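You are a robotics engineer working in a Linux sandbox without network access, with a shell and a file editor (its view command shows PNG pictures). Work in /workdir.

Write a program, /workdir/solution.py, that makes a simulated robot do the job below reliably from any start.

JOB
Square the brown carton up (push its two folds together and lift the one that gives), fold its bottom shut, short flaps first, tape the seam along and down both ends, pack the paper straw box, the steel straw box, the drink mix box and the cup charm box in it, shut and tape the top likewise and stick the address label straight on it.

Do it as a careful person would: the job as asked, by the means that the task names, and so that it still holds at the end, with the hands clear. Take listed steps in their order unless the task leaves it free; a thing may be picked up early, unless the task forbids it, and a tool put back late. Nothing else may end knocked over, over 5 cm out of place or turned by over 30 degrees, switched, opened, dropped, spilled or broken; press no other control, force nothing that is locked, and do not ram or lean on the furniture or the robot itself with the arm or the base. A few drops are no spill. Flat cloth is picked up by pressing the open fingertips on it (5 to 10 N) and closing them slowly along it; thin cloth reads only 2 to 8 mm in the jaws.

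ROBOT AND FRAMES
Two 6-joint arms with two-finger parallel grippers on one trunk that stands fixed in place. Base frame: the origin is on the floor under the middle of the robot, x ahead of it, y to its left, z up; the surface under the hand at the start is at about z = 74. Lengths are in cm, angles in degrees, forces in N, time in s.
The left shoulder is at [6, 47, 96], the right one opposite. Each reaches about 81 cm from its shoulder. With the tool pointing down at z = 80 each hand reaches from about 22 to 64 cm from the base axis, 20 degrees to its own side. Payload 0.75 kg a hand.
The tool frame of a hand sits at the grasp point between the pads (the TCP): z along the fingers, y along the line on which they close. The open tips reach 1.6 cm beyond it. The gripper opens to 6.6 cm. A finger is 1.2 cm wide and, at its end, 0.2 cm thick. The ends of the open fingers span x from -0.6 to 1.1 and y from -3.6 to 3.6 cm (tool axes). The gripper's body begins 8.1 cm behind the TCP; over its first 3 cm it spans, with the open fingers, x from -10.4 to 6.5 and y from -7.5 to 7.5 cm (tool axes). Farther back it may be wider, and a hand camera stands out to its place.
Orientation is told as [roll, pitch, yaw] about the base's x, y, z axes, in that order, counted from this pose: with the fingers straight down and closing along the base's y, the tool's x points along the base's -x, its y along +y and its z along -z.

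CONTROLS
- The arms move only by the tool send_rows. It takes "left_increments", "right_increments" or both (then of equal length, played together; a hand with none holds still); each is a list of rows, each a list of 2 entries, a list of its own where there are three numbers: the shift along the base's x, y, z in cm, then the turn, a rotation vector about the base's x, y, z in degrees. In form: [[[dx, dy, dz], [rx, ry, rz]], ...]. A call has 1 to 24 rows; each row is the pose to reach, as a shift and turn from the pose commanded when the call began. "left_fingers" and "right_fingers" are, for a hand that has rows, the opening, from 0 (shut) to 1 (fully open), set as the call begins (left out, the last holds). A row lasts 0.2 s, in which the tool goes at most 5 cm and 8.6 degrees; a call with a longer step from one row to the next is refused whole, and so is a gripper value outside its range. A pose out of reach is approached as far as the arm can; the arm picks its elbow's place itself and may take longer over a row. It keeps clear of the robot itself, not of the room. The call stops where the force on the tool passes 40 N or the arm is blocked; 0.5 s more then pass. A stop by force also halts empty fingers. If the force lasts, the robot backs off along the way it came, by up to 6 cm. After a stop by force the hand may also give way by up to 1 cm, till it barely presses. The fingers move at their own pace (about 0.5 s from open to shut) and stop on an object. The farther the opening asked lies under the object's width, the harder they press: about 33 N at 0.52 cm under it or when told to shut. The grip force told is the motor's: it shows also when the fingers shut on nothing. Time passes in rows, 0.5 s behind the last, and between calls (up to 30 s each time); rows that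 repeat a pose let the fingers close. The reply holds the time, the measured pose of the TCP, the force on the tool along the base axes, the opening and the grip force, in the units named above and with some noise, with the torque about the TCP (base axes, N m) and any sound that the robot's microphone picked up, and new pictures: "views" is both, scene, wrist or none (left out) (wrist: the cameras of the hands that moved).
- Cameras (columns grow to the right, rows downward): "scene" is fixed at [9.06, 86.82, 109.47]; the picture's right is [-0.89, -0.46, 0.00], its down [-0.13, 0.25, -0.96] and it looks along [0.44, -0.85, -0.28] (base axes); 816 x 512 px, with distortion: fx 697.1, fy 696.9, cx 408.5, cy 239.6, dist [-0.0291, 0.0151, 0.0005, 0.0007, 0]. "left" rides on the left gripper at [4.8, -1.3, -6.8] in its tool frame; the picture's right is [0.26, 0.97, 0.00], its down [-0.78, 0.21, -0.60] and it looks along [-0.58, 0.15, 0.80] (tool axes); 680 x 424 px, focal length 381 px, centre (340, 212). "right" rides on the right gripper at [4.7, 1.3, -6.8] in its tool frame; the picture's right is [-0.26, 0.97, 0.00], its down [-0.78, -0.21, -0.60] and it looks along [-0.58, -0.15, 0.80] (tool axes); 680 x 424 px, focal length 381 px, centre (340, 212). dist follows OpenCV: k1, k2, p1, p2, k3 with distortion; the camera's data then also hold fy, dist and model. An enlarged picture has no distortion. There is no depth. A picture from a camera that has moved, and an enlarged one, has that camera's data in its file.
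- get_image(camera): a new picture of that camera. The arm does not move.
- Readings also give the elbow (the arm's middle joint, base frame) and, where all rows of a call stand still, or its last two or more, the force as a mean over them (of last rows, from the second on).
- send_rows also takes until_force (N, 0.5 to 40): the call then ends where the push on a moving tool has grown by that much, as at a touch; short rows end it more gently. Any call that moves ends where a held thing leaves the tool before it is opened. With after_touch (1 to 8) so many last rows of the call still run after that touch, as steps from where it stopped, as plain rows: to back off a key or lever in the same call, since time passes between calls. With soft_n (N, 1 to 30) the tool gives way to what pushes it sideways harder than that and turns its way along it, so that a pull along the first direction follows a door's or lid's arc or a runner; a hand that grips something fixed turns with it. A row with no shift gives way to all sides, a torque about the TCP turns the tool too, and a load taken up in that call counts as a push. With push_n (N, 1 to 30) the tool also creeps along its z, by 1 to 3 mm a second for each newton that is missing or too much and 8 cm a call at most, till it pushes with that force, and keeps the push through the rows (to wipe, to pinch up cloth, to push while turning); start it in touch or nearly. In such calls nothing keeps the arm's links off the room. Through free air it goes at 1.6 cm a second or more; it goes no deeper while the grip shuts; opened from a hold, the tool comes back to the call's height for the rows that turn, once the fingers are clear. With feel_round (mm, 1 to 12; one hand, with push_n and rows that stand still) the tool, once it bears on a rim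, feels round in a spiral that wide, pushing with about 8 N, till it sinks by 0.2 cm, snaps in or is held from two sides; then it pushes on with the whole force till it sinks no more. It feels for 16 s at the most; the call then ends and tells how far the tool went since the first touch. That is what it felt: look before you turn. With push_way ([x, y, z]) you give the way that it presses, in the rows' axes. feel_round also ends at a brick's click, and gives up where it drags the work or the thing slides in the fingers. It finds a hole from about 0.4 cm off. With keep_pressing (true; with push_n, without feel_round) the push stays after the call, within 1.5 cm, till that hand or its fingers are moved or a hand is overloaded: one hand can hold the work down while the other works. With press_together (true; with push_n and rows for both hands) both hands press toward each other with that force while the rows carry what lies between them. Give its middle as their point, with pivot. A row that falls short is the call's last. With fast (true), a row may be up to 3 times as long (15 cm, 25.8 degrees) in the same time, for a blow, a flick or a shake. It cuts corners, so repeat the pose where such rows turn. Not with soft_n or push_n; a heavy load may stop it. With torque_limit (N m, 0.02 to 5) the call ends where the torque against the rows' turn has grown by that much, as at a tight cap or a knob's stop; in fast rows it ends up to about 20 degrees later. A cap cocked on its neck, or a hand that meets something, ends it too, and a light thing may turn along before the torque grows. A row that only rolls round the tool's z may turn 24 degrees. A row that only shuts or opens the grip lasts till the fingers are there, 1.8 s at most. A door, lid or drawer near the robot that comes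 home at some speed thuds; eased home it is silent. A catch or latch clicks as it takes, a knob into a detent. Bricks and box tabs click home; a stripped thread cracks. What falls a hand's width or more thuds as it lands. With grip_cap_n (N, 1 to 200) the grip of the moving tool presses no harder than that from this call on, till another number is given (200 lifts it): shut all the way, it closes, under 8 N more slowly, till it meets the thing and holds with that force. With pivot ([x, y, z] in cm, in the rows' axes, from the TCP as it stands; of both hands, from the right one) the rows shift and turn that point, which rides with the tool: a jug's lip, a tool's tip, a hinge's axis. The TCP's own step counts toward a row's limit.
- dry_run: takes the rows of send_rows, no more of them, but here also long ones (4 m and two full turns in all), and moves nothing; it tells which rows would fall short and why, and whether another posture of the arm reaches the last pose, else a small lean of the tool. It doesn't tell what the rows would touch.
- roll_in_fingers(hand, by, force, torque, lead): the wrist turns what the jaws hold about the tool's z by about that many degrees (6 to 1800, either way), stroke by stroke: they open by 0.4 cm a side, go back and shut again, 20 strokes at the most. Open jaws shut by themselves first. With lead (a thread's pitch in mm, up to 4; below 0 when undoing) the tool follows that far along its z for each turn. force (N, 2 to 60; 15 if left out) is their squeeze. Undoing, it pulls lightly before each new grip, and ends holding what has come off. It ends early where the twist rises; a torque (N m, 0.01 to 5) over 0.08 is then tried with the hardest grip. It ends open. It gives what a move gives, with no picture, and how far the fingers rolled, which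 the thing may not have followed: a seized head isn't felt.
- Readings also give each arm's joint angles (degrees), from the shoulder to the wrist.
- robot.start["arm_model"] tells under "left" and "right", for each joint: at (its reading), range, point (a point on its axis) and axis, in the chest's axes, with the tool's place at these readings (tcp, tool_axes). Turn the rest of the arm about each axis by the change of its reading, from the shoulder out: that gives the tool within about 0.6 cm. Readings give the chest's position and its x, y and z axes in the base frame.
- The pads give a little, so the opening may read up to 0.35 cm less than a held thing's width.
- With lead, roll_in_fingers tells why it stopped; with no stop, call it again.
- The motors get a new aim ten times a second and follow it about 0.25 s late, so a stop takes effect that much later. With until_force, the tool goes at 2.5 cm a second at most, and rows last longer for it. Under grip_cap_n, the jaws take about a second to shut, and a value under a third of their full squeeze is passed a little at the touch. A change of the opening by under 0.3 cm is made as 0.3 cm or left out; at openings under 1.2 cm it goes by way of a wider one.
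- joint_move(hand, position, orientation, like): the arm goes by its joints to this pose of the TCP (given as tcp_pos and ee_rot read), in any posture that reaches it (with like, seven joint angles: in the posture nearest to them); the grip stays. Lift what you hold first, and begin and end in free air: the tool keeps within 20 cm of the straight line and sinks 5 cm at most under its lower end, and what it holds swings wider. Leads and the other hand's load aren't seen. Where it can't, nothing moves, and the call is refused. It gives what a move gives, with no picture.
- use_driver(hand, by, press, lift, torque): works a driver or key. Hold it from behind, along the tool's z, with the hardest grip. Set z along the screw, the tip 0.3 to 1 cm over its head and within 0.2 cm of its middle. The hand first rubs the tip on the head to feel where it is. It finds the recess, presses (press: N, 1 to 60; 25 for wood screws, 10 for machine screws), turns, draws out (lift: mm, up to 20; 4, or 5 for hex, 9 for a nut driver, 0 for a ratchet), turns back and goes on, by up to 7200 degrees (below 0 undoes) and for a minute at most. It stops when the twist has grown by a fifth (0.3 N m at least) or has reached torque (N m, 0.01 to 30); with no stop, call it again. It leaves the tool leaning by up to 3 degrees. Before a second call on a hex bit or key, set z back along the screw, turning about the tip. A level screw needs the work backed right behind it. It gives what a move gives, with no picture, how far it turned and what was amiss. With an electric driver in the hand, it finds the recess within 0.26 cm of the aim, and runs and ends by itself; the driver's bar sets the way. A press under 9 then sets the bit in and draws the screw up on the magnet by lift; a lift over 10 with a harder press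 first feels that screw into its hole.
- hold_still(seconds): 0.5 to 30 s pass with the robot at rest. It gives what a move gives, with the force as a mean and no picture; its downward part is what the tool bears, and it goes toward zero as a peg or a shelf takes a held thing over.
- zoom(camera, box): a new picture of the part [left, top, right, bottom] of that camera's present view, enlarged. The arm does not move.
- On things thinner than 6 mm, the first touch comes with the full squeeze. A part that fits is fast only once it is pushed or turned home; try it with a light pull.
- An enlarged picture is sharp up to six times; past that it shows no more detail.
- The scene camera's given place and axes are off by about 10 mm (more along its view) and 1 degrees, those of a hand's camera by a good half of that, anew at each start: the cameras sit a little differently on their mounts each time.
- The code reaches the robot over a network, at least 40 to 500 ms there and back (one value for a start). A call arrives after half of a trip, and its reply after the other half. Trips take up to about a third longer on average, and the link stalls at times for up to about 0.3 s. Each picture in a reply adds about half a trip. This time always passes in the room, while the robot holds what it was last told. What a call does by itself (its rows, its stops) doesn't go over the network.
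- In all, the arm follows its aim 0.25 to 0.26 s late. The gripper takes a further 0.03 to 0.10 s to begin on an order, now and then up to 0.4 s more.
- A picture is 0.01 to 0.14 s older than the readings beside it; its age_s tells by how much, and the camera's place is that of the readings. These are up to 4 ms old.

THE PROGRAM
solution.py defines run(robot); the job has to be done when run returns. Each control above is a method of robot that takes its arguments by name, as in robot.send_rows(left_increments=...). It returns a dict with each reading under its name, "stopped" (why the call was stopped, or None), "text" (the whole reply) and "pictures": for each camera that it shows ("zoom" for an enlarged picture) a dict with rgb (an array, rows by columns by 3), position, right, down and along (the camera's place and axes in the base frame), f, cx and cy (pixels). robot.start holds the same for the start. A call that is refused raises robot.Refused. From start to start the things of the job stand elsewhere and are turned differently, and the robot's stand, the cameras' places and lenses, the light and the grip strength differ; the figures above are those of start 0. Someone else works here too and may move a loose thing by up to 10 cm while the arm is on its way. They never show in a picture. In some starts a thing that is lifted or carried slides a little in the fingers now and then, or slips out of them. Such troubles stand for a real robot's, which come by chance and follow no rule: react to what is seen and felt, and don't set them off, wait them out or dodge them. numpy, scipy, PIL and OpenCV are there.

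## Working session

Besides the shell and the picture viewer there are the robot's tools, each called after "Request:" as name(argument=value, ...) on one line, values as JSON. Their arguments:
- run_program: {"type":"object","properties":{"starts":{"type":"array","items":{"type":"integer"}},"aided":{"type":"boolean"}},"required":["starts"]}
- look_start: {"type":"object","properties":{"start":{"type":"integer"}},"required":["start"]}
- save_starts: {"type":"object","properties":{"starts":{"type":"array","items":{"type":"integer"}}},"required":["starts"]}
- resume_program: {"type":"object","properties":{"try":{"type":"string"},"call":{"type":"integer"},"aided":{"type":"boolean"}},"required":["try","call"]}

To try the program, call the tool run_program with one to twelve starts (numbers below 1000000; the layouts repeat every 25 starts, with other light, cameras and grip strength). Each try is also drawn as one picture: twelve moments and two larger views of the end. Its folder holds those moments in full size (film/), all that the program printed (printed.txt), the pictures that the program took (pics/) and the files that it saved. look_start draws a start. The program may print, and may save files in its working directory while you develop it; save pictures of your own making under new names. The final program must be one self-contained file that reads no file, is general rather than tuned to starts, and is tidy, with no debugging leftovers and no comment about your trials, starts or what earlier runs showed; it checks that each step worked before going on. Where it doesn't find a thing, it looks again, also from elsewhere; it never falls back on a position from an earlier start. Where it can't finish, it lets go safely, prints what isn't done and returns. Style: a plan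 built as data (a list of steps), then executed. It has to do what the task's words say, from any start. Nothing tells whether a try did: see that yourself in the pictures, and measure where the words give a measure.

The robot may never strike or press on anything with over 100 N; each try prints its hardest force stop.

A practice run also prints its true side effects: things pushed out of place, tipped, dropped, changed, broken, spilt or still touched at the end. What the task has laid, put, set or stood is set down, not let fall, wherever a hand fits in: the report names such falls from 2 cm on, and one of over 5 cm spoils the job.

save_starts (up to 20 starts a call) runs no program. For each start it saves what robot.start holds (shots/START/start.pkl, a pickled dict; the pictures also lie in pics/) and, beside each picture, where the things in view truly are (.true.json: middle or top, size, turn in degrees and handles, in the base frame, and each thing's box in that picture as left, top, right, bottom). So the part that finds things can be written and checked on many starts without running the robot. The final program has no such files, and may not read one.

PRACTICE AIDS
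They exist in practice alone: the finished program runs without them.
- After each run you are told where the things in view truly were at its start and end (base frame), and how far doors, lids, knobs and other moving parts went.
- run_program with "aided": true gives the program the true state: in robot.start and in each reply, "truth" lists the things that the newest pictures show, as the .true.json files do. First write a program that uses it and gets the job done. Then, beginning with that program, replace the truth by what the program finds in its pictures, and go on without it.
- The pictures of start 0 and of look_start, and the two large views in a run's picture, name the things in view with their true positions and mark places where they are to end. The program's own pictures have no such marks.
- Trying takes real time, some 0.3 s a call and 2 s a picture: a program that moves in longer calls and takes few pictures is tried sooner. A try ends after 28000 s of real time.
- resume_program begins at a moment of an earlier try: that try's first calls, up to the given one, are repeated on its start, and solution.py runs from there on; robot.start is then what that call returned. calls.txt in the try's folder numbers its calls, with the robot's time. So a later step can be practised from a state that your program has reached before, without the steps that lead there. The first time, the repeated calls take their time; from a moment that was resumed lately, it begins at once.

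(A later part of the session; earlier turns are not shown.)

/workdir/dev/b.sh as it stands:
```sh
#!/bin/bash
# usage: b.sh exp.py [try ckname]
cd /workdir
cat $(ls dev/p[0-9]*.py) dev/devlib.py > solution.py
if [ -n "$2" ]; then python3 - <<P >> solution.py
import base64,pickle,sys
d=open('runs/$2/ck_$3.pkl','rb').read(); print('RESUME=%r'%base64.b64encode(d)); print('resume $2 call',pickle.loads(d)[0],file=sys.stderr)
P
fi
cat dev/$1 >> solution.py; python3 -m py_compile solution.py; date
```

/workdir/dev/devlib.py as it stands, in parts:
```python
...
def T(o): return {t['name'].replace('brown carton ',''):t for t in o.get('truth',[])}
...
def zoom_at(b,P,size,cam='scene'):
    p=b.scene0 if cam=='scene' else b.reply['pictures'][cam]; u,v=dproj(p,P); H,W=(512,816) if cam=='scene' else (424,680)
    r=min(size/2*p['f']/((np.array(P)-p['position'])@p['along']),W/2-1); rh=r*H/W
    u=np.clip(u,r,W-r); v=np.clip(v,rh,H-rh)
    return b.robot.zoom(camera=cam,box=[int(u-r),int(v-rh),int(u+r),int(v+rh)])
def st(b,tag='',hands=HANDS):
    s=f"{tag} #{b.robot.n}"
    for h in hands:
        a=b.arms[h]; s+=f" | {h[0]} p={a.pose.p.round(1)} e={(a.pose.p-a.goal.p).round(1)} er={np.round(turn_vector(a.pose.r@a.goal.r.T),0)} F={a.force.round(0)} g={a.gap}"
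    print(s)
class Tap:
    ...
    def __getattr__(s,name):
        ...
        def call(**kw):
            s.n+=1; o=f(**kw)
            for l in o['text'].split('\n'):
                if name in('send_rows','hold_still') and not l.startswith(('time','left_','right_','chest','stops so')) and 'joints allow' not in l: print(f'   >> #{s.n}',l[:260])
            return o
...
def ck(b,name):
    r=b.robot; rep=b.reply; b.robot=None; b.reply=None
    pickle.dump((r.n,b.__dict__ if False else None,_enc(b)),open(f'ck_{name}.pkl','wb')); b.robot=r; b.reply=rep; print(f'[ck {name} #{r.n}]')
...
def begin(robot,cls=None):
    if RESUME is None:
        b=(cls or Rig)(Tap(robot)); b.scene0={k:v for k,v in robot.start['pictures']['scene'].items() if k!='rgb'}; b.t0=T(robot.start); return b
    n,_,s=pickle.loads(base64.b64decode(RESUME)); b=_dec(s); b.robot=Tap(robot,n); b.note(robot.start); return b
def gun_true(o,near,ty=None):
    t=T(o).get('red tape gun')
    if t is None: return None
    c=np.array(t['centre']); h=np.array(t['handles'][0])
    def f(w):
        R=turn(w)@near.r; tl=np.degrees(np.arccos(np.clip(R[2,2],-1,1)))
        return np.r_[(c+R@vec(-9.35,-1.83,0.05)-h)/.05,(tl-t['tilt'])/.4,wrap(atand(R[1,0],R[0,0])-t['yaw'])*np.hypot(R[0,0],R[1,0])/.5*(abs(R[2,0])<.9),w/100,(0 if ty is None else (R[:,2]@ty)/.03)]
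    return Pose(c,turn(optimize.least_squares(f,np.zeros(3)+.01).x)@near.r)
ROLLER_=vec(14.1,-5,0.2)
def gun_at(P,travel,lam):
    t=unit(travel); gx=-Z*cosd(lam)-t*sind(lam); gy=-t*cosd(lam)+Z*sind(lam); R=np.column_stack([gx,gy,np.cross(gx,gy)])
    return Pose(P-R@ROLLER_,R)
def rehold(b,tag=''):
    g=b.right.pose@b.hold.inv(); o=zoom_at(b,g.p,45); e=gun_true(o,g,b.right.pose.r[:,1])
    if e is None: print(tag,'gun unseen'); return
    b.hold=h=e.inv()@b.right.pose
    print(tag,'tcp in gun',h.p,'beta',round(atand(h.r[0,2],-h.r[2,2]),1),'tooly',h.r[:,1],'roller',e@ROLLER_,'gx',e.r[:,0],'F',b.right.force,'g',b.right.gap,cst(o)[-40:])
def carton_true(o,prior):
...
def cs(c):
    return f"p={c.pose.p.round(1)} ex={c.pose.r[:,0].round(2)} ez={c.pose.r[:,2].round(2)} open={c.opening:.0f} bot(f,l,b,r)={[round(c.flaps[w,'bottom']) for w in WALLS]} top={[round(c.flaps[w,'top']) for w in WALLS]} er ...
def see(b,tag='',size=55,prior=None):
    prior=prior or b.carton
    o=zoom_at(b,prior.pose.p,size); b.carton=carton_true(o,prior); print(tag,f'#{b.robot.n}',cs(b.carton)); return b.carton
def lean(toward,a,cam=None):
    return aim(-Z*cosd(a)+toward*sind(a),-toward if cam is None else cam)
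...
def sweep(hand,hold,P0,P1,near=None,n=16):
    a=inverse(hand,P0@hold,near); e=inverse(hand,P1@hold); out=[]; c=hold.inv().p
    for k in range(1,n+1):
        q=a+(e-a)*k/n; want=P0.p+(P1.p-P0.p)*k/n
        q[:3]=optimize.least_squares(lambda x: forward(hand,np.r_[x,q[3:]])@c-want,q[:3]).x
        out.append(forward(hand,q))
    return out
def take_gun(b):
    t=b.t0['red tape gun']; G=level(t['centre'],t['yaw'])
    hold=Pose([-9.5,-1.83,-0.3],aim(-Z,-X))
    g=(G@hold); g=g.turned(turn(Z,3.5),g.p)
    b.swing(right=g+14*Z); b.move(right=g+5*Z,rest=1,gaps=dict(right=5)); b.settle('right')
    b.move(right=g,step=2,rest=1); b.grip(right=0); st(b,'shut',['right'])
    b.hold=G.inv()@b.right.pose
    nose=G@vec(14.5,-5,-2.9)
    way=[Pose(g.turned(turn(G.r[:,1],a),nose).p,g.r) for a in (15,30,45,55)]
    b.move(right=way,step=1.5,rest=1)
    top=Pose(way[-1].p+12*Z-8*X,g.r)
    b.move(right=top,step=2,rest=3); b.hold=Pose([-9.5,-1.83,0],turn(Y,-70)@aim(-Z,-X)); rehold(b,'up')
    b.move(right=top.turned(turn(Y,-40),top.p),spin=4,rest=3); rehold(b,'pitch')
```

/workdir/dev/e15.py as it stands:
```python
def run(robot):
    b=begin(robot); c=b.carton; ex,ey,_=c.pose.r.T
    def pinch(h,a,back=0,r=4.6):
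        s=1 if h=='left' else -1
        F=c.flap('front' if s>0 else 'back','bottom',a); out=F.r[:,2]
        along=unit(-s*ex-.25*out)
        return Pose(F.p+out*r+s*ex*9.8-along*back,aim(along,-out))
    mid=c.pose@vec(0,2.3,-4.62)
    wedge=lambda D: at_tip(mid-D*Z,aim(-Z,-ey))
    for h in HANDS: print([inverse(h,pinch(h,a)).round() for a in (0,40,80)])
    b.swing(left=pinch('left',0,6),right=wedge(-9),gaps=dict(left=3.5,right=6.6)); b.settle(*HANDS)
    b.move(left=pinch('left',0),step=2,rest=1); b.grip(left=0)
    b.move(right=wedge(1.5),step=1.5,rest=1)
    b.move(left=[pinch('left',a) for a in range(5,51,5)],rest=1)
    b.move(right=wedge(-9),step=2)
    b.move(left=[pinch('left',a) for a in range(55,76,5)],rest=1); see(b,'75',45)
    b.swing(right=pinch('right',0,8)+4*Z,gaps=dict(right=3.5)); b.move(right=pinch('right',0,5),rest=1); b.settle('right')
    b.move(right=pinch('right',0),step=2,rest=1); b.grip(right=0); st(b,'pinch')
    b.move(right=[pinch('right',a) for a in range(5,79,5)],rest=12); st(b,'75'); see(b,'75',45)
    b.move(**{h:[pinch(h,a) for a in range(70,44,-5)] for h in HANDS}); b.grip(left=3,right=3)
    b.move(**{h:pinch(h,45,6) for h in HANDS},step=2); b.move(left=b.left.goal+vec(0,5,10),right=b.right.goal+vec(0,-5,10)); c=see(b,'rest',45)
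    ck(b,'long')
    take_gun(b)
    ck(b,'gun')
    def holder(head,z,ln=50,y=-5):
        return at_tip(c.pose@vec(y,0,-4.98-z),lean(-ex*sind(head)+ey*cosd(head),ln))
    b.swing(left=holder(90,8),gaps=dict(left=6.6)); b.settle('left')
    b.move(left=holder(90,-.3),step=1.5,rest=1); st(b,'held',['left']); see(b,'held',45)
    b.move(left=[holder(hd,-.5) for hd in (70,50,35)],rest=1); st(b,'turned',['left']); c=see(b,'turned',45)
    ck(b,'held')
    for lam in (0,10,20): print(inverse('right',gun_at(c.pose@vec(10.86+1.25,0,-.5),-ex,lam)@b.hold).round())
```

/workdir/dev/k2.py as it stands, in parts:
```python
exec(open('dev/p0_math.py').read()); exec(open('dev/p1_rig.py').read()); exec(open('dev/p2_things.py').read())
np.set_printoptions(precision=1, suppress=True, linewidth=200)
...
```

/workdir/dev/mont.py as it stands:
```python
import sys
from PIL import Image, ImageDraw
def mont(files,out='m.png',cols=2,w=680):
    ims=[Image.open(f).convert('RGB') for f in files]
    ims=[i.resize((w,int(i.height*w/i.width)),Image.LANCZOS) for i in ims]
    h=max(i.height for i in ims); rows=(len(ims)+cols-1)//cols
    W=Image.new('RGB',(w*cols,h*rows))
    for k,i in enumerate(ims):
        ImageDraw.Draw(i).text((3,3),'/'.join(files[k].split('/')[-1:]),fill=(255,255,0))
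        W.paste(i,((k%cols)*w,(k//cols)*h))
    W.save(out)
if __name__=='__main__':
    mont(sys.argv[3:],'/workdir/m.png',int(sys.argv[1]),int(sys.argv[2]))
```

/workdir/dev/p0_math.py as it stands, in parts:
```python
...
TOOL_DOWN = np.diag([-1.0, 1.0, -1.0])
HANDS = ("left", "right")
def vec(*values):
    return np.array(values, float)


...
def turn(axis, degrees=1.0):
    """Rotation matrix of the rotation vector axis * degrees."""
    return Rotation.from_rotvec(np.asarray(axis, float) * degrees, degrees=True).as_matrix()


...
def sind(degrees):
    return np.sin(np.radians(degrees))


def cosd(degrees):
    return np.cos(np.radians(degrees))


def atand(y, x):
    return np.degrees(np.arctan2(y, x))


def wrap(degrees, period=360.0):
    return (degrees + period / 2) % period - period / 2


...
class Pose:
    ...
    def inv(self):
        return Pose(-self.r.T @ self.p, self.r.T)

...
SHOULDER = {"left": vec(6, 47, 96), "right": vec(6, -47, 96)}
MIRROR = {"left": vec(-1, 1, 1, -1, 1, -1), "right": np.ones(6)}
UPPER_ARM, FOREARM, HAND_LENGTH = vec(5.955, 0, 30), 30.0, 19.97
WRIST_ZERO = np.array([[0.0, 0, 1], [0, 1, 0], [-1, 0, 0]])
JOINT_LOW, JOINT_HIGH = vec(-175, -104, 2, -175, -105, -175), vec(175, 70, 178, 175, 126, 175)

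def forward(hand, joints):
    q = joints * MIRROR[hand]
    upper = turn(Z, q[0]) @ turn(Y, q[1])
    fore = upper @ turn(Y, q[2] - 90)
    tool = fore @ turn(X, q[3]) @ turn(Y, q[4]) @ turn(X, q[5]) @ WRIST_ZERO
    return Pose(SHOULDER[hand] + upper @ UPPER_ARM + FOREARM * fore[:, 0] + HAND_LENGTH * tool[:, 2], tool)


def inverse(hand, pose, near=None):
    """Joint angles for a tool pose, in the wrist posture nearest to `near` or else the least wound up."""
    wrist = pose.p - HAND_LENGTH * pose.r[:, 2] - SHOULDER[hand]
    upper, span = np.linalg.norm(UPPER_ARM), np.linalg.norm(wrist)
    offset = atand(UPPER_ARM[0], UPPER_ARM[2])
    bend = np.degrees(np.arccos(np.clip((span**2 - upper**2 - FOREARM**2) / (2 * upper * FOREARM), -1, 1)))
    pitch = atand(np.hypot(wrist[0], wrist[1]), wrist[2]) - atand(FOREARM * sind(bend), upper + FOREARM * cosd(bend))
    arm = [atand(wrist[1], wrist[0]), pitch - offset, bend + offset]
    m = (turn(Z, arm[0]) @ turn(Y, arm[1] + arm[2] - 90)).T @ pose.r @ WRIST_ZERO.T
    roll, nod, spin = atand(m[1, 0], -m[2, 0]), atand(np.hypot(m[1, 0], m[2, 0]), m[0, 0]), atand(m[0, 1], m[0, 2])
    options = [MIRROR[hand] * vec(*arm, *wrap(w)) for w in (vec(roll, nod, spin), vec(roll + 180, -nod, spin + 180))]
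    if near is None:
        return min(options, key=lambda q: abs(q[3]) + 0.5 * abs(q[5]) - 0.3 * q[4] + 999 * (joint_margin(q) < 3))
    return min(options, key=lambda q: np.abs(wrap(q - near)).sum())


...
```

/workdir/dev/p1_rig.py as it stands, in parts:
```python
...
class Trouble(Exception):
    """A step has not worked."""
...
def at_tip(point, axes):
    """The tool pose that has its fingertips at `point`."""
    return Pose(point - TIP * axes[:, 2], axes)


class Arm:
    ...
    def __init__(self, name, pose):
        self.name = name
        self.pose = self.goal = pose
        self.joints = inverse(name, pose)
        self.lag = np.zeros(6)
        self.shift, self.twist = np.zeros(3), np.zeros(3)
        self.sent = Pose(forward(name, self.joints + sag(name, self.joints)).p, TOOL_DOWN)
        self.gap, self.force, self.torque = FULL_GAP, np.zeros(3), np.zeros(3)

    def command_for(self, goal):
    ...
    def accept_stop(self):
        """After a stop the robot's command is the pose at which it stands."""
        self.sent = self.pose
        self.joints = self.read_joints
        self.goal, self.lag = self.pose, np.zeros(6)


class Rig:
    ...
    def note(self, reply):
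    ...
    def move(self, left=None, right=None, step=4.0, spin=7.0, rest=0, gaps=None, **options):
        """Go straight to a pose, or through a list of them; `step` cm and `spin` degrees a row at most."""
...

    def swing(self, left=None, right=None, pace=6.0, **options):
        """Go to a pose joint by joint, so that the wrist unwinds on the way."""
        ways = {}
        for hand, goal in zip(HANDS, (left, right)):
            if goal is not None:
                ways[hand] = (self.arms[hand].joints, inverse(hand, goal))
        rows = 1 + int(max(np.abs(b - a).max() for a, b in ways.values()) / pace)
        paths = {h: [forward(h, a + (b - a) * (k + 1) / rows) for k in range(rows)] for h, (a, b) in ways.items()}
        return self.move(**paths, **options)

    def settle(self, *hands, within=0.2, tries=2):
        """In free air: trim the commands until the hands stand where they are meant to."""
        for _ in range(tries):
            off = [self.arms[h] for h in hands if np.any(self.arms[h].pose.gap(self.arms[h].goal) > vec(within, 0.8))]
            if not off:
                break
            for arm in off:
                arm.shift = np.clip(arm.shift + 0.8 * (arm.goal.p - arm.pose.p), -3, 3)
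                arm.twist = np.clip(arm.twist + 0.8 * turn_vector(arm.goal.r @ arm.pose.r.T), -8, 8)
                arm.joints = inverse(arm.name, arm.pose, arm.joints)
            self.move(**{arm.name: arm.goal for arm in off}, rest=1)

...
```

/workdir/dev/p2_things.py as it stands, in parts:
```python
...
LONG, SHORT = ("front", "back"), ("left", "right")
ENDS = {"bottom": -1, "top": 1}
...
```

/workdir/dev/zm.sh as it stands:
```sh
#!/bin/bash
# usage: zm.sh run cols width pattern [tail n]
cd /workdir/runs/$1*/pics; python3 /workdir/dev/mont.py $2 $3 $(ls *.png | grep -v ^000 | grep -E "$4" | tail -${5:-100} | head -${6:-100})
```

View /workdir/m.png

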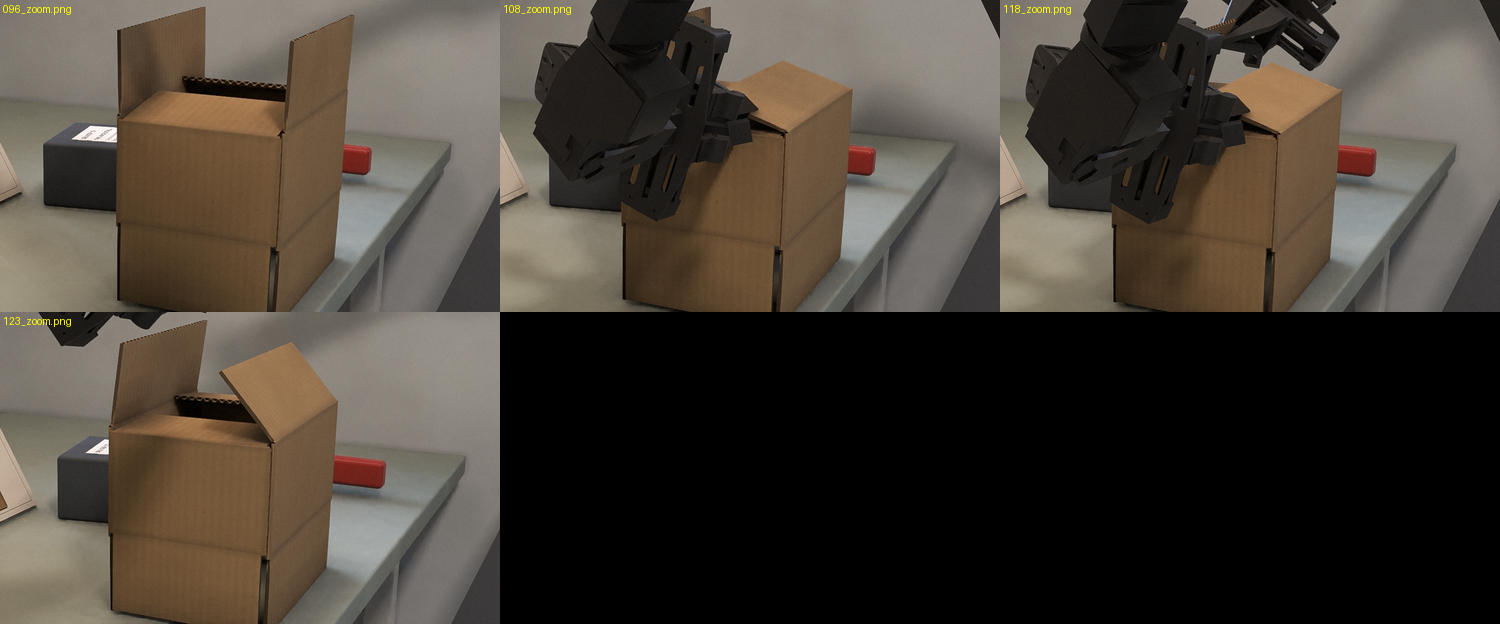

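```bash
cd /workdir; python3 - <<'E'
s=open('dev/p0_math.py').read()
i=s.index('def inverse(')
s=s[:i]+'''def postures(hand, pose):
    """The two sets of joint angles, wrist bent either way, that bring the tool to a pose or nearest to it."""
    wrist = pose.p - HAND_LENGTH * pose.r[:, 2] - SHOULDER[hand]
    upper, span = np.linalg.norm(UPPER_ARM), np.linalg.norm(wrist)
    offset = atand(UPPER_ARM[0], UPPER_ARM[2])
    bend = np.degrees(np.arccos(np.clip((span**2 - upper**2 - FOREARM**2) / (2 * upper * FOREARM), -1, 1)))
    pitch = atand(np.hypot(wrist[0], wrist[1]), wrist[2]) - atand(FOREARM * sind(bend), upper + FOREARM * cosd(bend))
    arm = [atand(wrist[1], wrist[0]), pitch - offset, bend + offset]
    m = (turn(Z, arm[0]) @ turn(Y, arm[1] + arm[2] - 90)).T @ pose.r @ WRIST_ZERO.T
    roll, nod, spin = atand(m[1, 0], -m[2, 0]), atand(np.hypot(m[1, 0], m[2, 0]), m[0, 0]), atand(m[0, 1], m[0, 2])
    return [MIRROR[hand] * vec(*arm, *wrap(w)) for w in (vec(roll, nod, spin), vec(roll + 180, -nod, spin + 180))]


def inverse(hand, pose, near):
    """The joint angles for a tool pose that are reached from `near` without flipping the wrist."""
    return near + min((wrap(q - near) for q in postures(hand, pose)), key=lambda change: np.abs(change).sum())


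def joint_margin(joints):
    """Degrees left to the nearest joint's end."""
    return min((joints - JOINT_LOW).min(), (JOINT_HIGH - joints).min())


def best_posture(hand, poses, near=EASY_POSTURE):
    """The joint angles at the first pose from which the arm follows the others best, and its least margin."""
    rated = []
    for first in postures(hand, poses[0]):
        joints, margin = first, 25.0
        for pose in poses:
            joints = inverse(hand, pose, joints)
            margin = min(margin, joint_margin(joints))
        rated.append((margin - 0.02 * np.abs(first - near).sum(), margin, first))
    _, margin, first = max(rated, key=lambda entry: entry[0])
    return first, margin
'''
s=s.replace('JOINT_LOW, JOINT_HIGH = vec(-175, -104, 2,','EASY_POSTURE = vec(30, 20, 90, 0, 70, 0)\nJOINT_LOW, JOINT_HIGH = vec(-175, -104, 16,')
open('dev/p0_math.py','w').write(s)
s=open('dev/p1_rig.py').read()
s=s.replace("self.joints = inverse(name, pose)\n","self.joints = inverse(name, pose, EASY_POSTURE)\n")
s=s.replace('''        """Go to a pose joint by joint, so that the wrist unwinds on the way."""
        ways = {}
        for hand, goal in zip(HANDS, (left, right)):
            if goal is not None:
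                ways[hand] = (self.arms[hand].joints, inverse(hand, goal))
''','''        """Go joint by joint to a pose, or to the first of a list in a posture that suits the rest of it."""
        ways = {}
        for hand, goal in zip(HANDS, (left, right)):
            if goal is not None:
                now = self.arms[hand].joints
                ways[hand] = (now, best_posture(hand, goal if isinstance(goal, list) else [goal], now)[0])
''')
open('dev/p1_rig.py','w').write(s)
s=open('dev/devlib.py').read()
s=s.replace("t=b.t0['red tape gun'];","t=dict(centre=[50.9,-44.6,76.9],yaw=-2);")
s=s.replace("e=inverse(hand,P1@hold);","e=inverse(hand,P1@hold,EASY_POSTURE);")
s+='''def ik(h,p): return best_posture(h,p if isinstance(p,list) else [p])
'''
open('dev/devlib.py','w').write(s)
s=open('dev/e15.py').read()
s=s.replace("print([inverse(h,pinch(h,a)).round() for a in (0,40,80)])","print(ik(h,[pinch(h,a) for a in (0,40,80)]))")
s=s.replace("b.swing(left=pinch('left',0,6),","b.swing(left=[pinch('left',0,6),pinch('left',40),pinch('left',80)],")
s=s.replace("b.swing(right=pinch('right',0,8)+4*Z,","b.swing(right=[pinch('right',0,8)+4*Z,pinch('right',40),pinch('right',80)],")
s=s.replace("print(inverse('right',gun_at(c.pose@vec(10.86+1.25,0,-.5),-ex,lam)@b.hold).round())","print(ik('right',gun_at(c.pose@vec(10.86+1.25,0,-.5),-ex,lam)@b.hold))")
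s=s.replace("b.swing(left=holder(90,8),","b.swing(left=[holder(90,8),holder(35,0)],")
open('dev/e15.py','w').write(s)
E
dev/b.sh e15.py 032_start0 short
```

```text
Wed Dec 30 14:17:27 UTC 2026resume 032_start0 call 71
```

Request:
resume_program(try="032_start0", call=71, aided=true)

```text
start 0: the program ran to its end; ended at 212 s after 43 calls; force stops 0; side effects: parcel back bottom is still touched; parcel front bottom is still touched; picture: runs/035_start0/film.png
truly, at the start (base frame, cm): brown carton middle [49.2, 4.8, 74.2], turned -95.0 degrees; paper straw box middle [52.5, 44.5, 76.0], turned -4.0 degrees; brown carton inside top [45.0, 5.1, 81.3], turned -95.0 degrees; steel straw box middle [52.0, 37.3, 75.6], turned -4.0 degrees; drink mix box middle [56.7, 29.6, 76.2], turned -4.0 degrees; cup charm box middle [46.3, 30.3, 75.9], turned -4.0 degrees; address label middle [59.3, -26.8, 81.5], turned -80.0 degrees; brown carton back bottom flap middle [39.7, -8.4, 75.1], turned to 0.0 degrees (shut 90.0, open 0.0); brown carton right bottom flap middle [39.8, -12.0, 74.4], turned to -0.0 degrees (shut 90.0, open 0.0); brown carton front bottom flap middle [40.8, 5.5, 74.2], turned to 0.0 degrees (shut 90.0, open 0.0); brown carton left bottom flap middle [41.5, 9.0, 74.8], turned to 0.0 degrees (shut 90.0, open 0.0); white goods tray middle [52.0, 37.2, 74.6], turned -94.0 degrees; brown carton back wall middle [48.0, -9.1, 75.1], turned to 178.0 degrees (shut 90.0, open 0.0); brown carton left wall middle [49.5, 8.3, 74.8], turned to 2.0 degrees (shut 90.0, open 0.0); brown carton back top flap middle [56.4, -9.9, 75.1], turned to 0.0 degrees (shut 90.0, open 0.0); brown carton front top flap middle [57.5, 4.1, 74.2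], turned to 0.0 degrees (shut 90.0, open 0.0)
truly, at the end (base frame, cm): brown carton middle [32.8, -5.7, 85.9], turned -88.0 degrees; paper straw box middle [52.5, 44.5, 76.0], turned -4.0 degrees; brown carton inside top [39.9, -5.4, 90.1], turned -88.0 degrees; steel straw box middle [52.0, 37.3, 75.6], turned -4.0 degrees; drink mix box middle [56.7, 29.6, 76.2], turned -4.0 degrees; cup charm box middle [46.3, 30.3, 75.9], turned -4.0 degrees; address label middle [59.3, -26.8, 81.5], turned -80.0 degrees; brown carton right bottom flap middle [40.4, -12.7, 90.4], turned to 89.3 degrees (shut 90.0, open 0.0); brown carton back bottom flap middle [43.6, -5.7, 91.4], turned to 79.3 degrees (shut 90.0, open 0.0); brown carton front bottom flap middle [36.3, -5.5, 91.2], turned to 81.4 degrees (shut 90.0, open 0.0); brown carton right wall middle [40.4, -16.3, 85.9], turned to 87.9 degrees (shut 90.0, open 0.0); brown carton back wall middle [47.1, -5.5, 85.9], turned to 92.1 degrees (shut 90.0, open 0.0); brown carton left bottom flap middle [39.5, 1.5, 90.4], turned to 89.4 degrees (shut 90.0, open 0.0); brown carton right top flap middle [40.4, -16.4, 77.9], turned to -1.3 degrees (shut 90.0, open 0.0); brown carton left wall middle [39.5, 5.1, 85.9], turned to 87.9 degrees (shut 90.0, open 0.0); brown carton front top flap middle [33.0, -5.7, 77.5], turned to 3.4 degrees (shut 90.0, open 0.0)
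truly, parts that move: brown carton back bottom flap turns from 90 (shut) to 0 (open) degrees: 0 at the start, -1.5 to 79.3 on the way, 79.3 at the end; brown carton right bottom flap turns from 90 (shut) to 0 (open) degrees: -0 at the start, -0 to 91.3 on the way, 89.3 at the end; brown carton front bottom flap turns from 90 (shut) to 0 (open) degrees: 0 at the start, -1.5 to 81.4 on the way, 81.4 at the end; brown carton left bottom flap turns from 90 (shut) to 0 (open) degrees: 0 at the start, 0 to 94.2 on the way, 89.4 at the end; brown carton back wall turns from 90 (shut) to 0 (open) degrees: 178 at the start, 92.1 to 178 on the way, 92.1 at the end; brown carton left wall turns from 90 (shut) to 0 (open) degrees: 2 at the start, 2 to 87.9 on the way, 87.9 at the end; brown carton back top flap turns from 90 (shut) to 0 (open) degrees: 0 at the start, 0 to 1.6 on the way, 1.6 at the end; brown carton front top flap turns from 90 (shut) to 0 (open) degrees: 0 at the start, 0 to 3.4 on the way, 3.4 at the end
(array([ 42.21,  18.57, 119.7 , -65.31, -51.87,  38.67]), 25.0)
(array([ 15.67,  28.35, 102.01, -91.2 , -69.39,  51.86]), 25.0)
75 #81 p=[39.5 -6.1 85.9] ex=[-0.  1. -0.] ez=[-0.01 -0.   -1.  ] open=87 bot(f,l,b,r)=[72, 89, -1, 88] top=[1, 0, 1, -1] err=0.1
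pinch #87 | l p=[37.2  4.  92.1] e=[ 0.6 -0.   0.2] er=[-1. -0.  0.] F=[-3.  1.  4.] g=0.24 | r p=[ 46.5 -16.   95.5] e=[-0.2  0.2  0.2] er=[-0. -0.  0.] F=[-10.  -3.   3.] g=0.26
75 #89 | l p=[37.5  4.2 92. ] e=[0.9 0.2 0.1] er=[-1. -0.  1.] F=[-1.  1.  3.] g=0.24 | r p=[ 41.3 -15.6  91.9] e=[-0.9  0.7 -0. ] er=[-0. -0.  1.] F=[-3.  1.  7.] g=0.26
75 #90 p=[40.5 -5.8 85.9] ex=[-0.02  1.   -0.  ] ez=[-0. -0. -1.] open=87 bot(f,l,b,r)=[73, 89, 73, 89] top=[1, 0, 1, -1] err=0.1
rest #95 p=[40.3 -5.7 85.9] ex=[-0.04  1.   -0.  ] ez=[-0. -0. -1.] open=87 bot(f,l,b,r)=[42, 88, 40, 88] top=[1, 0, 1, -1] err=0.1
[ck long #95]
   >> #96 right hand out of reach, approached as far as the arm can: row 16 (row 16: the arm can't take that pose from this posture; short by 0.9 cm and 3.0 degrees)
   >> #97 right hand out of reach, approached as far as the arm can: row 1 (row 1: the arm can't take that pose from this posture; short by 2.2 cm and 7.0 degrees)
   >> #98 right hand out of reach, approached as far as the arm can: row 1 (row 1: the arm can't take that pose from this posture; short by 3.2 cm and 1.0 degrees)
   >> #101 right hand out of reach, approached as far as the arm can: row 2 (row 2: the arm can't take that pose from this posture; short by 1.7 cm and 0.0 degrees)
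shut #102 | r p=[ 54.9 -46.2  94.7] e=[13.6 -0.1 18.1] er=[-12. -51.  25.] F=[-0.  1.  3.] g=0.0
up gun unseen
pitch gun unseen
[ck gun #107]
held #111 | l p=[ 40.7 -10.   94. ] e=[ 0.3 -0.5  2.4] er=[-2. -1.  0.] F=[ 2. -3. 14.] g=6.6
held #112 p=[40.3 -5.7 85.9] ex=[-0.04  1.    0.  ] ez=[-0.  0. -1.] open=87 bot(f,l,b,r)=[74, 89, 68, 89] top=[1, 0, 2, -1] err=0.1
turned #113 | l p=[ 40.2 -10.2  93.6] e=[ 0.7 -0.3  2.2] er=[-2. -1. -0.] F=[-2.  9. 10.] g=6.6
turned #114 p=[40.  -5.6 85.9] ex=[-0.04  1.   -0.  ] ez=[ 0. -0. -1.] open=88 bot(f,l,b,r)=[81, 89, 79, 89] top=[3, 0, 2, -1] err=0.1
[ck held #114]
(array([ 54.78,  53.51,  11.23,  19.98, 125.52,  64.63]), np.float64(-4.772729456960343))
(array([ 50.9 ,  51.57,  11.23,  25.21, 120.29,  61.03]), np.float64(-4.772729456960343))
(array([ 46.33,  50.47,  11.23,  31.22, 115.12,  56.71]), np.float64(-4.772729456960343))
```

```bash
cd /workdir; head -7 runs/035_start0/printed.txt | cut -c1-200; dev/zm.sh 035 3 500 zoom 6
```

```text
(array([ 42.21,  18.57, 119.7 , -65.31, -51.87,  38.67]), 25.0)
(array([ 15.67,  28.35, 102.01, -91.2 , -69.39,  51.86]), 25.0)
75 #81 p=[39.5 -6.1 85.9] ex=[-0.  1. -0.] ez=[-0.01 -0.   -1.  ] open=87 bot(f,l,b,r)=[72, 89, -1, 88] top=[1, 0, 1, -1] err=0.1
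pinch #87 | l p=[37.2  4.  92.1] e=[ 0.6 -0.   0.2] er=[-1. -0.  0.] F=[-3.  1.  4.] g=0.24 | r p=[ 46.5 -16.   95.5] e=[-0.2  0.2  0.2] er=[-0. -0.  0.] F=[-10.  -3.   3.] g=0.26
75 #89 | l p=[37.5  4.2 92. ] e=[0.9 0.2 0.1] er=[-1. -0.  1.] F=[-1.  1.  3.] g=0.24 | r p=[ 41.3 -15.6  91.9] e=[-0.9  0.7 -0. ] er=[-0. -0.  1.] F=[-3.  1.  7.] g=0.26
75 #90 p=[40.5 -5.8 85.9] ex=[-0.02  1.   -0.  ] ez=[-0. -0. -1.] open=87 bot(f,l,b,r)=[73, 89, 73, 89] top=[1, 0, 1, -1] err=0.1
rest #95 p=[40.3 -5.7 85.9] ex=[-0.04  1.   -0.  ] ez=[-0. -0. -1.] open=87 bot(f,l,b,r)=[42, 88, 40, 88] top=[1, 0, 1, -1] err=0.1
```

View /workdir/m.png

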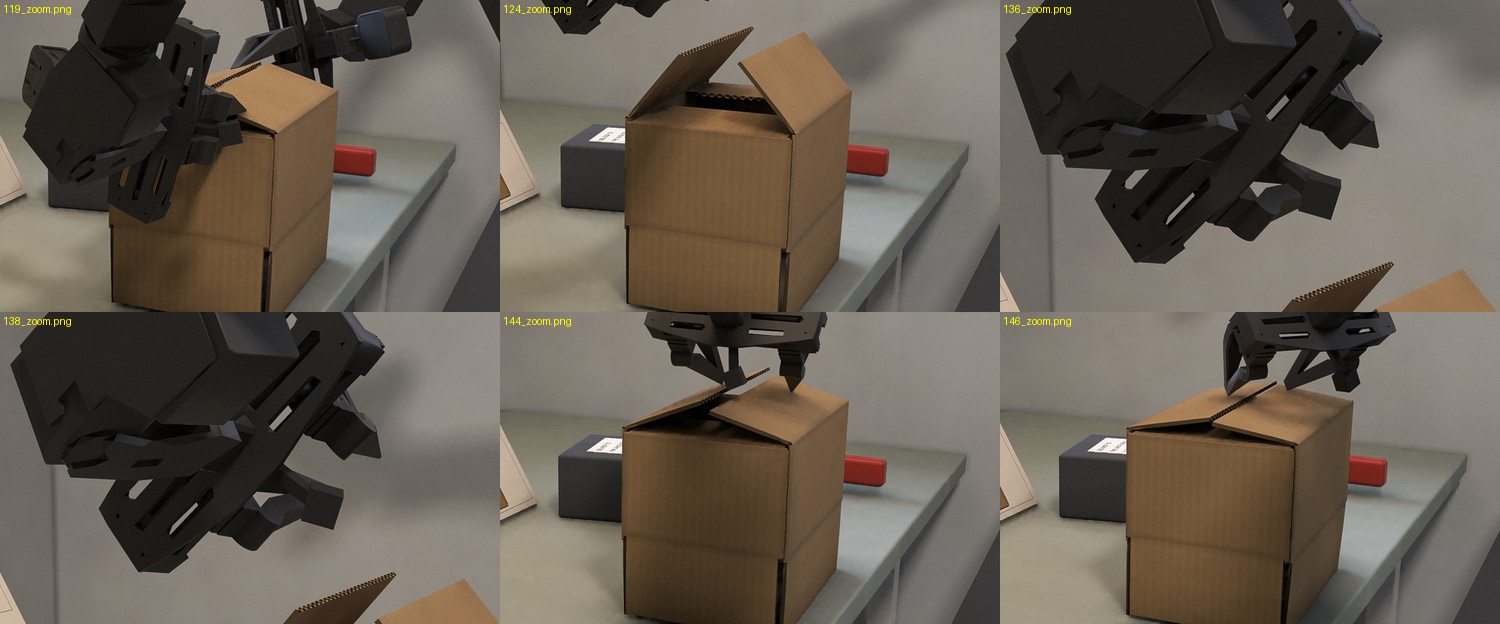

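```bash
cd /workdir
python3 - <<'E'
s=open('dev/p1_rig.py').read()
i=s.index('    def swing('); j=s.index('    def settle(')
s=s[:i]+'''    def swing(self, left=None, right=None, pace=6.0, gaps=None):
        """Go joint by joint to a pose, or to the first of a list in a posture that suits the rest of it."""
        ways = {}
        for hand, goal in zip(HANDS, (left, right)):
            if goal is not None:
                arm = self.arms[hand]
                joints = best_posture(hand, goal if isinstance(goal, list) else [goal], arm.joints)[0]
                if joints[4] * arm.joints[4] < 150:
                    self.flip_wrist(arm, joints)
                ways[hand] = (arm.joints, joints)
        rows = 1 + int(max(np.abs(b - a).max() for a, b in ways.values()) / pace)
        paths = {h: [forward(h, a + (b - a) * (k + 1) / rows) for k in range(rows)] for h, (a, b) in ways.items()}
        return self.move(**paths, gaps=gaps)

    def flip_wrist(self, arm, joints):
        """Rows cannot be trusted to lead through the straight wrist, so the arm goes by its joints."""
        arm.joints, arm.lag, arm.shift, arm.twist = joints, np.zeros(6), np.zeros(3), np.zeros(3)
        arm.sent = arm.command_for(forward(arm.name, joints))
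        angles = Rotation.from_matrix(arm.sent.r @ TOOL_DOWN).as_euler("xyz", degrees=True)
        reply = self.note(self.robot.joint_move(hand=arm.name, position=arm.sent.p.tolist(), orientation=angles.tolist(),
                                                like=np.insert(joints, 2, 0).tolist()))
        if reply["stopped"]:
            arm.accept_stop()
            raise Trouble(f"the {arm.name} arm was stopped on its way")

'''+s[j:]
open('dev/p1_rig.py','w').write(s)
s=open('dev/devlib.py').read()
s=s.replace("if name in('send_rows','hold_still')","if name in('send_rows','hold_still','joint_move')")
open('dev/devlib.py','w').write(s)
E
cat > dev/e16.py <<'E'
def run(robot):
    b=begin(robot); c=b.carton; ex,ey,_=c.pose.r.T
    b.move(left=b.left.goal+vec(-5,15,5))
    take_gun(b); print(b.right.read_joints)
    ck(b,'gun')
    def holder(head,z,ln=50,y=-5):
        return at_tip(c.pose@vec(y,0,-4.98-z),lean(-ex*sind(head)+ey*cosd(head),ln))
    b.swing(left=[holder(90,8),holder(35,0)],gaps=dict(left=6.6)); b.settle('left')
    b.move(left=holder(90,-1.5),step=1.5,rest=1); st(b,'held',['left']); see(b,'held',45)
    b.move(left=[holder(hd,-2) for hd in (70,50,35)],rest=1); st(b,'turned',['left']); c=see(b,'turned',45)
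    ck(b,'held')
    for lam in (0,10,20): print(ik('right',gun_at(c.pose@vec(10.86+1.25,0,-.5),-ex,lam)@b.hold))
E
dev/b.sh e16.py 035_start0 long
```

```text
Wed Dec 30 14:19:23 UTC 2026resume 035_start0 call 95
```

Request:
resume_program(try="035_start0", call=95, aided=true)

```text
start 0: the program ran to its end; ended at 211 s after 19 calls; force stops 0; side effects: parcel back bottom is still touched; parcel front bottom is still touched; parcel gun is still touched; picture: runs/036_start0/film.png
truly, at the start (base frame, cm): brown carton middle [49.2, 4.8, 74.2], turned -95.0 degrees; paper straw box middle [52.5, 44.5, 76.0], turned -4.0 degrees; brown carton inside top [45.0, 5.1, 81.3], turned -95.0 degrees; steel straw box middle [52.0, 37.3, 75.6], turned -4.0 degrees; drink mix box middle [56.7, 29.6, 76.2], turned -4.0 degrees; cup charm box middle [46.3, 30.3, 75.9], turned -4.0 degrees; address label middle [59.3, -26.8, 81.5], turned -80.0 degrees; brown carton back bottom flap middle [39.7, -8.4, 75.1], turned to 0.0 degrees (shut 90.0, open 0.0); brown carton right bottom flap middle [39.8, -12.0, 74.4], turned to -0.0 degrees (shut 90.0, open 0.0); brown carton front bottom flap middle [40.8, 5.5, 74.2], turned to 0.0 degrees (shut 90.0, open 0.0); brown carton left bottom flap middle [41.5, 9.0, 74.8], turned to 0.0 degrees (shut 90.0, open 0.0); white goods tray middle [52.0, 37.2, 74.6], turned -94.0 degrees; brown carton back wall middle [48.0, -9.1, 75.1], turned to 178.0 degrees (shut 90.0, open 0.0); brown carton left wall middle [49.5, 8.3, 74.8], turned to 2.0 degrees (shut 90.0, open 0.0); brown carton back top flap middle [56.4, -9.9, 75.1], turned to 0.0 degrees (shut 90.0, open 0.0); brown carton front top flap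 middle [57.5, 4.1, 74.2], turned to 0.0 degrees (shut 90.0, open 0.0)
truly, at the end (base frame, cm): brown carton middle [32.3, -5.5, 85.9], turned -87.0 degrees; paper straw box middle [52.5, 44.5, 76.0], turned -4.0 degrees; brown carton inside top [39.5, -5.2, 90.1], turned -87.0 degrees; steel straw box middle [52.0, 37.3, 75.6], turned -4.0 degrees; drink mix box middle [56.7, 29.6, 76.2], turned -4.0 degrees; cup charm box middle [46.3, 30.3, 75.9], turned -4.0 degrees; address label middle [59.3, -26.8, 81.5], turned -80.0 degrees; brown carton right bottom flap middle [39.9, -12.5, 90.3], turned to 90.0 degrees (shut 90.0, open 0.0); brown carton back bottom flap middle [43.1, -5.4, 90.7], turned to 90.3 degrees (shut 90.0, open 0.0); brown carton front bottom flap middle [35.9, -5.3, 90.7], turned to 89.8 degrees (shut 90.0, open 0.0); brown carton right wall middle [40.0, -16.1, 85.9], turned to 88.4 degrees (shut 90.0, open 0.0); brown carton back wall middle [46.7, -5.3, 85.9], turned to 91.6 degrees (shut 90.0, open 0.0); brown carton left bottom flap middle [39.1, 1.7, 90.3], turned to 90.0 degrees (shut 90.0, open 0.0); red tape gun middle [50.0, -44.8, 96.5], turned 5.0 degrees; brown carton right top flap middle [39.9, -16.1, 77.9], turned to -1.3 degrees (shut 90.0, open 0.0); brown carton front top flap middle [32.4, -5.5, 77.5], turned to 1.6 degrees (shut 90.0, open 0.0)
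truly, parts that move: brown carton back bottom flap turns from 90 (shut) to 0 (open) degrees: 0 at the start, -1.5 to 90.3 on the way, 90.3 at the end; brown carton right bottom flap turns from 90 (shut) to 0 (open) degrees: -0 at the start, -0 to 91.3 on the way, 90 at the end; brown carton front bottom flap turns from 90 (shut) to 0 (open) degrees: 0 at the start, -1.5 to 89.8 on the way, 89.8 at the end; brown carton left bottom flap turns from 90 (shut) to 0 (open) degrees: 0 at the start, 0 to 94.2 on the way, 90 at the end; brown carton back wall turns from 90 (shut) to 0 (open) degrees: 178 at the start, 91.6 to 178 on the way, 91.6 at the end; brown carton left wall turns from 90 (shut) to 0 (open) degrees: 2 at the start, 2 to 87.6 on the way, 87.3 at the end; brown carton back top flap turns from 90 (shut) to 0 (open) degrees: 0 at the start, 0 to 1.2 on the way, 1.2 at the end; brown carton front top flap turns from 90 (shut) to 0 (open) degrees: 0 at the start, 0 to 1.6 on the way, 1.6 at the end
shut #101 | r p=[ 41.1 -46.1  76.4] e=[-0.2  0.  -0.2] er=[-0.  0.  0.] F=[1. 0. 4.] g=2.17
up tcp in gun [-10.89  -1.92  -0.89] beta 80.0 tooly [ 0.03  1.   -0.01] roller [ 50.65 -48.86  82.28] gx [ 0.16  0.03 -0.99] F [ 1.78 -0.25 -8.8 ] g 2.17 7 C=[33.1, -5.6, 85.9] yaw=-88.0 tilt=90
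pitch tcp in gun [-10.98  -1.68  -1.59] beta 112.5 tooly [ 0.03  1.   -0.03] roller [ 54.29 -49.77  83.09] gx [ 0.28  0.01 -0.96] F [10.28 -1.58 -0.9 ] g 2.17 7 C=[33.1, -5.6, 85.9] yaw=-88.0 tilt=90
[  1.  -16.3 114.4  -1.4  43.2  -0.1]
[ck gun #106]
held #111 | l p=[41.4 -9.8 93.3] e=[ 1.  -0.4  2.9] er=[-3. -1.  1.] F=[ 4. -4. 15.] g=6.6
held #112 p=[40.1 -5.7 85.9] ex=[-0.04  1.    0.  ] ez=[ 0.  0. -1.] open=87 bot(f,l,b,r)=[84, 90, 73, 89] top=[1, 0, 1, -1] err=0.1
turned #113 | l p=[ 39.6 -10.9  92.7] e=[ 0.2 -0.9  2.8] er=[-3. -2. -1.] F=[-1.  7. 12.] g=6.6
turned #114 p=[39.5 -5.4 85.9] ex=[-0.04  1.   -0.  ] ez=[ 0. -0. -1.] open=88 bot(f,l,b,r)=[90, 90, 90, 90] top=[2, 0, 1, -1] err=0.1
[ck held #114]
(array([ 67.63,  49.93,  11.23, -21.86, 108.51,  54.58]), np.float64(-4.772729456960343))
(array([ 64.29,  47.02,  11.23, -15.95, 102.59,  55.99]), np.float64(-4.772729456960343))
(array([60.1 , 28.8 , 43.55, -9.43, 80.04, 59.3 ]), 25.0)
```

```bash
cd /workdir; cat >> dev/devlib.py <<'E'
def gsee(b,tag,P,size=30):
    o=zoom_at(b,P,size); g=gun_true(o,b.right.pose@b.hold.inv(),b.right.pose.r[:,1]); b.carton=c=carton_true(o,b.carton)
    a=b.right; r=(a.pose@b.hold.inv())@ROLLER_
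    print(tag,f'#{b.robot.n} e={(a.pose.p-a.goal.p).round(1)} F={a.force.round(0)} tq={a.torque} roller est',(c.pose.inv()@r).round(1),'true',None if g is None else (c.pose.inv()@(g@ROLLER_)).round(1),cs(c)[:28],'f',[round(c.flaps[w,e]) for e in ENDS for w in LONG])
    new=[k for k in T(o) if k not in getattr(b,'names',set())]; b.names=getattr(b,'names',set())|set(T(o))
    return o
E
cat > dev/e17.py <<'E'
def run(robot):
    b=begin(robot); c=b.carton; ex,ey,_=c.pose.r.T
    def G(x,z,lam): return gun_at(c.pose@vec(x,0,-z),-ex,lam)@b.hold   # x along seam, z up from centre
    W=10.86+1.25; TOP=4.98+1.25
    look=c.pose@vec(10,0,-6)
    b.move(right=[b.right.goal+vec(-8,0,12),G(-5,TOP+14,45)],spin=5)
    b.move(right=[G(W+4,TOP+8,25),G(W+3,2,18)],spin=5,rest=1); b.settle('right'); rehold(b,'near')
    b.move(right=G(W+2,1.5,18),rest=1); b.settle('right'); gsee(b,'near',look)
    ck(b,'near')
    for d in (.5,-.7,-1.7):
        b.move(right=G(W+d,1.5,18),step=1,rest=2); gsee(b,d,look)
    for z in (3.5,5):
        b.move(right=G(W-1.5,z,18),step=1,rest=1); gsee(b,z,look)
    b.move(right=G(W+1,TOP+3,25),step=1,rest=1); gsee(b,'up',look)
E
dev/b.sh e17.py 036_start0 held
```

```text
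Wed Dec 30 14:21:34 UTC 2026resume 036_start0 call 114
```

Request:
resume_program(try="036_start0", call=114, aided=true)

```text
start 0: the program ran to its end; ended at 231 s after 19 calls; force stops 0; side effects: parcel back bottom is still touched; parcel front bottom is still touched; picture: runs/037_start0/film.png
truly, at the start (base frame, cm): brown carton middle [49.2, 4.8, 74.2], turned -95.0 degrees; paper straw box middle [52.5, 44.5, 76.0], turned -4.0 degrees; brown carton inside top [45.0, 5.1, 81.3], turned -95.0 degrees; steel straw box middle [52.0, 37.3, 75.6], turned -4.0 degrees; drink mix box middle [56.7, 29.6, 76.2], turned -4.0 degrees; cup charm box middle [46.3, 30.3, 75.9], turned -4.0 degrees; address label middle [59.3, -26.8, 81.5], turned -80.0 degrees; brown carton back bottom flap middle [39.7, -8.4, 75.1], turned to 0.0 degrees (shut 90.0, open 0.0); brown carton right bottom flap middle [39.8, -12.0, 74.4], turned to -0.0 degrees (shut 90.0, open 0.0); brown carton front bottom flap middle [40.8, 5.5, 74.2], turned to 0.0 degrees (shut 90.0, open 0.0); brown carton left bottom flap middle [41.5, 9.0, 74.8], turned to 0.0 degrees (shut 90.0, open 0.0); white goods tray middle [52.0, 37.2, 74.6], turned -94.0 degrees; brown carton back wall middle [48.0, -9.1, 75.1], turned to 178.0 degrees (shut 90.0, open 0.0); brown carton left wall middle [49.5, 8.3, 74.8], turned to 2.0 degrees (shut 90.0, open 0.0); brown carton back top flap middle [56.4, -9.9, 75.1], turned to 0.0 degrees (shut 90.0, open 0.0); brown carton front top flap middle [57.5, 4.1, 74.2], turned to 0.0 degrees (shut 90.0, open 0.0)
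truly, at the end (base frame, cm): brown carton middle [30.3, -5.9, 85.9], turned -88.0 degrees; paper straw box middle [52.5, 44.5, 76.0], turned -4.0 degrees; steel straw box middle [52.0, 37.3, 75.6], turned -4.0 degrees; drink mix box middle [56.7, 29.6, 76.2], turned -4.0 degrees; cup charm box middle [46.3, 30.3, 75.9], turned -4.0 degrees; address label middle [59.3, -26.8, 81.5], turned -80.0 degrees; brown carton right bottom flap middle [37.7, -12.9, 90.4], turned to 89.3 degrees (shut 90.0, open 0.0); brown carton back bottom flap middle [41.1, -5.8, 91.1], turned to 83.8 degrees (shut 90.0, open 0.0); brown carton front bottom flap middle [33.8, -5.8, 91.5], turned to 77.1 degrees (shut 90.0, open 0.0); brown carton back wall middle [44.7, -5.7, 85.9], turned to 90.9 degrees (shut 90.0, open 0.0); brown carton right wall middle [37.8, -16.5, 85.9], turned to 89.1 degrees (shut 90.0, open 0.0); brown carton left bottom flap middle [37.2, 1.3, 90.4], turned to 89.2 degrees (shut 90.0, open 0.0); brown carton back top flap middle [44.7, -5.7, 77.5], turned to -0.1 degrees (shut 90.0, open 0.0); brown carton left wall middle [37.1, 4.9, 85.9], turned to 89.1 degrees (shut 90.0, open 0.0); brown carton front top flap middle [30.5, -5.9, 77.5], turned to 3.3 degrees (shut 90.0, open 0.0); brown carton left top flap middle [37.1, 4.9, 77.9], turned to 0.0 degrees (shut 90.0, open 0.0)
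truly, parts that move: brown carton back bottom flap turns from 90 (shut) to 0 (open) degrees: 0 at the start, 0 to 90.3 on the way, 83.8 at the end; brown carton right bottom flap turns from 90 (shut) to 0 (open) degrees: -0 at the start, -0 to 90 on the way, 89.3 at the end; brown carton front bottom flap turns from 90 (shut) to 0 (open) degrees: 0 at the start, 0 to 89.9 on the way, 77.1 at the end; brown carton left bottom flap turns from 90 (shut) to 0 (open) degrees: 0 at the start, 0 to 90 on the way, 89.2 at the end; brown carton back wall turns from 90 (shut) to 0 (open) degrees: 178 at the start, 90.9 to 178 on the way, 90.9 at the end; brown carton left wall turns from 90 (shut) to 0 (open) degrees: 2 at the start, 2 to 89.1 on the way, 89.1 at the end; brown carton back top flap turns from 90 (shut) to 0 (open) degrees: 0 at the start, -0.5 to 1.2 on the way, -0.1 at the end; brown carton front top flap turns from 90 (shut) to 0 (open) degrees: 0 at the start, 0 to 3.8 on the way, 3.3 at the end
   >> #116 heard: thud
   >> #116 stopped in row 6 (right hand): the held thing left the tool; the commanded pose is now the measured one
near gun unseen
   >> #119 right hand out of reach, approached as far as the arm can: row 1 (row 1: the arm is stretched; short by 1.1 cm and 1.0 degrees)
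   >> #120 right hand out of reach, approached as far as the arm can: row 1 (row 1: the arm is stretched; short by 1.3 cm and 2.0 degrees)
near #121 e=[-0.5 -0.8 -1.4] F=[-2. -4. -1.] tq=[ 0.14 -0.09 -0.05] roller est [12.9  1.   0.1] true None p=[37.5 -5.8 85.9] ex=[-0.03 f [80, 87, 3, 0]
[ck near #121]
0.5 #123 e=[-0.2  0.2  1.8] F=[ 1.  2. -4.] tq=[-0.19  0.04 -0.07] roller est [14.2  2.3 -3.5] true None p=[37.5 -5.8 85.9] ex=[-0.03 f [79, 86, 3, 0]
-0.7 #125 e=[-0.3  0.2  3.4] F=[ 5. 10. 12.] tq=[ 0.13 -0.08 -0.16] roller est [13.3  2.3 -5.2] true None p=[37.5 -5.8 85.9] ex=[-0.03 f [79, 86, 3, 0]
-1.7 #127 e=[-0.   0.4  3.1] F=[ 6. 11.  9.] tq=[ 0.14 -0.08 -0.14] roller est [11.9  2.1 -4.8] true None p=[37.5 -5.8 85.9] ex=[-0.03 f [78, 85, 3, 0]
3.5 #129 e=[0.  0.5 1.2] F=[3. 6. 4.] tq=[-0.12  0.21 -0.06] roller est [12.4  2.4 -5. ] true None p=[37.5 -5.8 85.9] ex=[-0.03 f [78, 85, 3, 0]
5 #131 e=[-0.3 -0.1 -1.8] F=[-2. -4. -9.] tq=[-0.02  0.16 -0.04] roller est [ 9.9  1.1 -3. ] true None p=[37.5 -5.8 85.9] ex=[-0.03 f [78, 84, 3, 0]
up #133 e=[-0.3 -0.  -1.2] F=[ 2.  1. -5.] tq=[-0.14  0.09  0.13] roller est [13.1  1.1 -7.9] true None p=[37.5 -5.8 85.9] ex=[-0.03 f [77, 84, 3, 0]
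```

```bash
cd /workdir; dev/zm.sh 037 3 600 zoom 8
```

```text
(no output)
```

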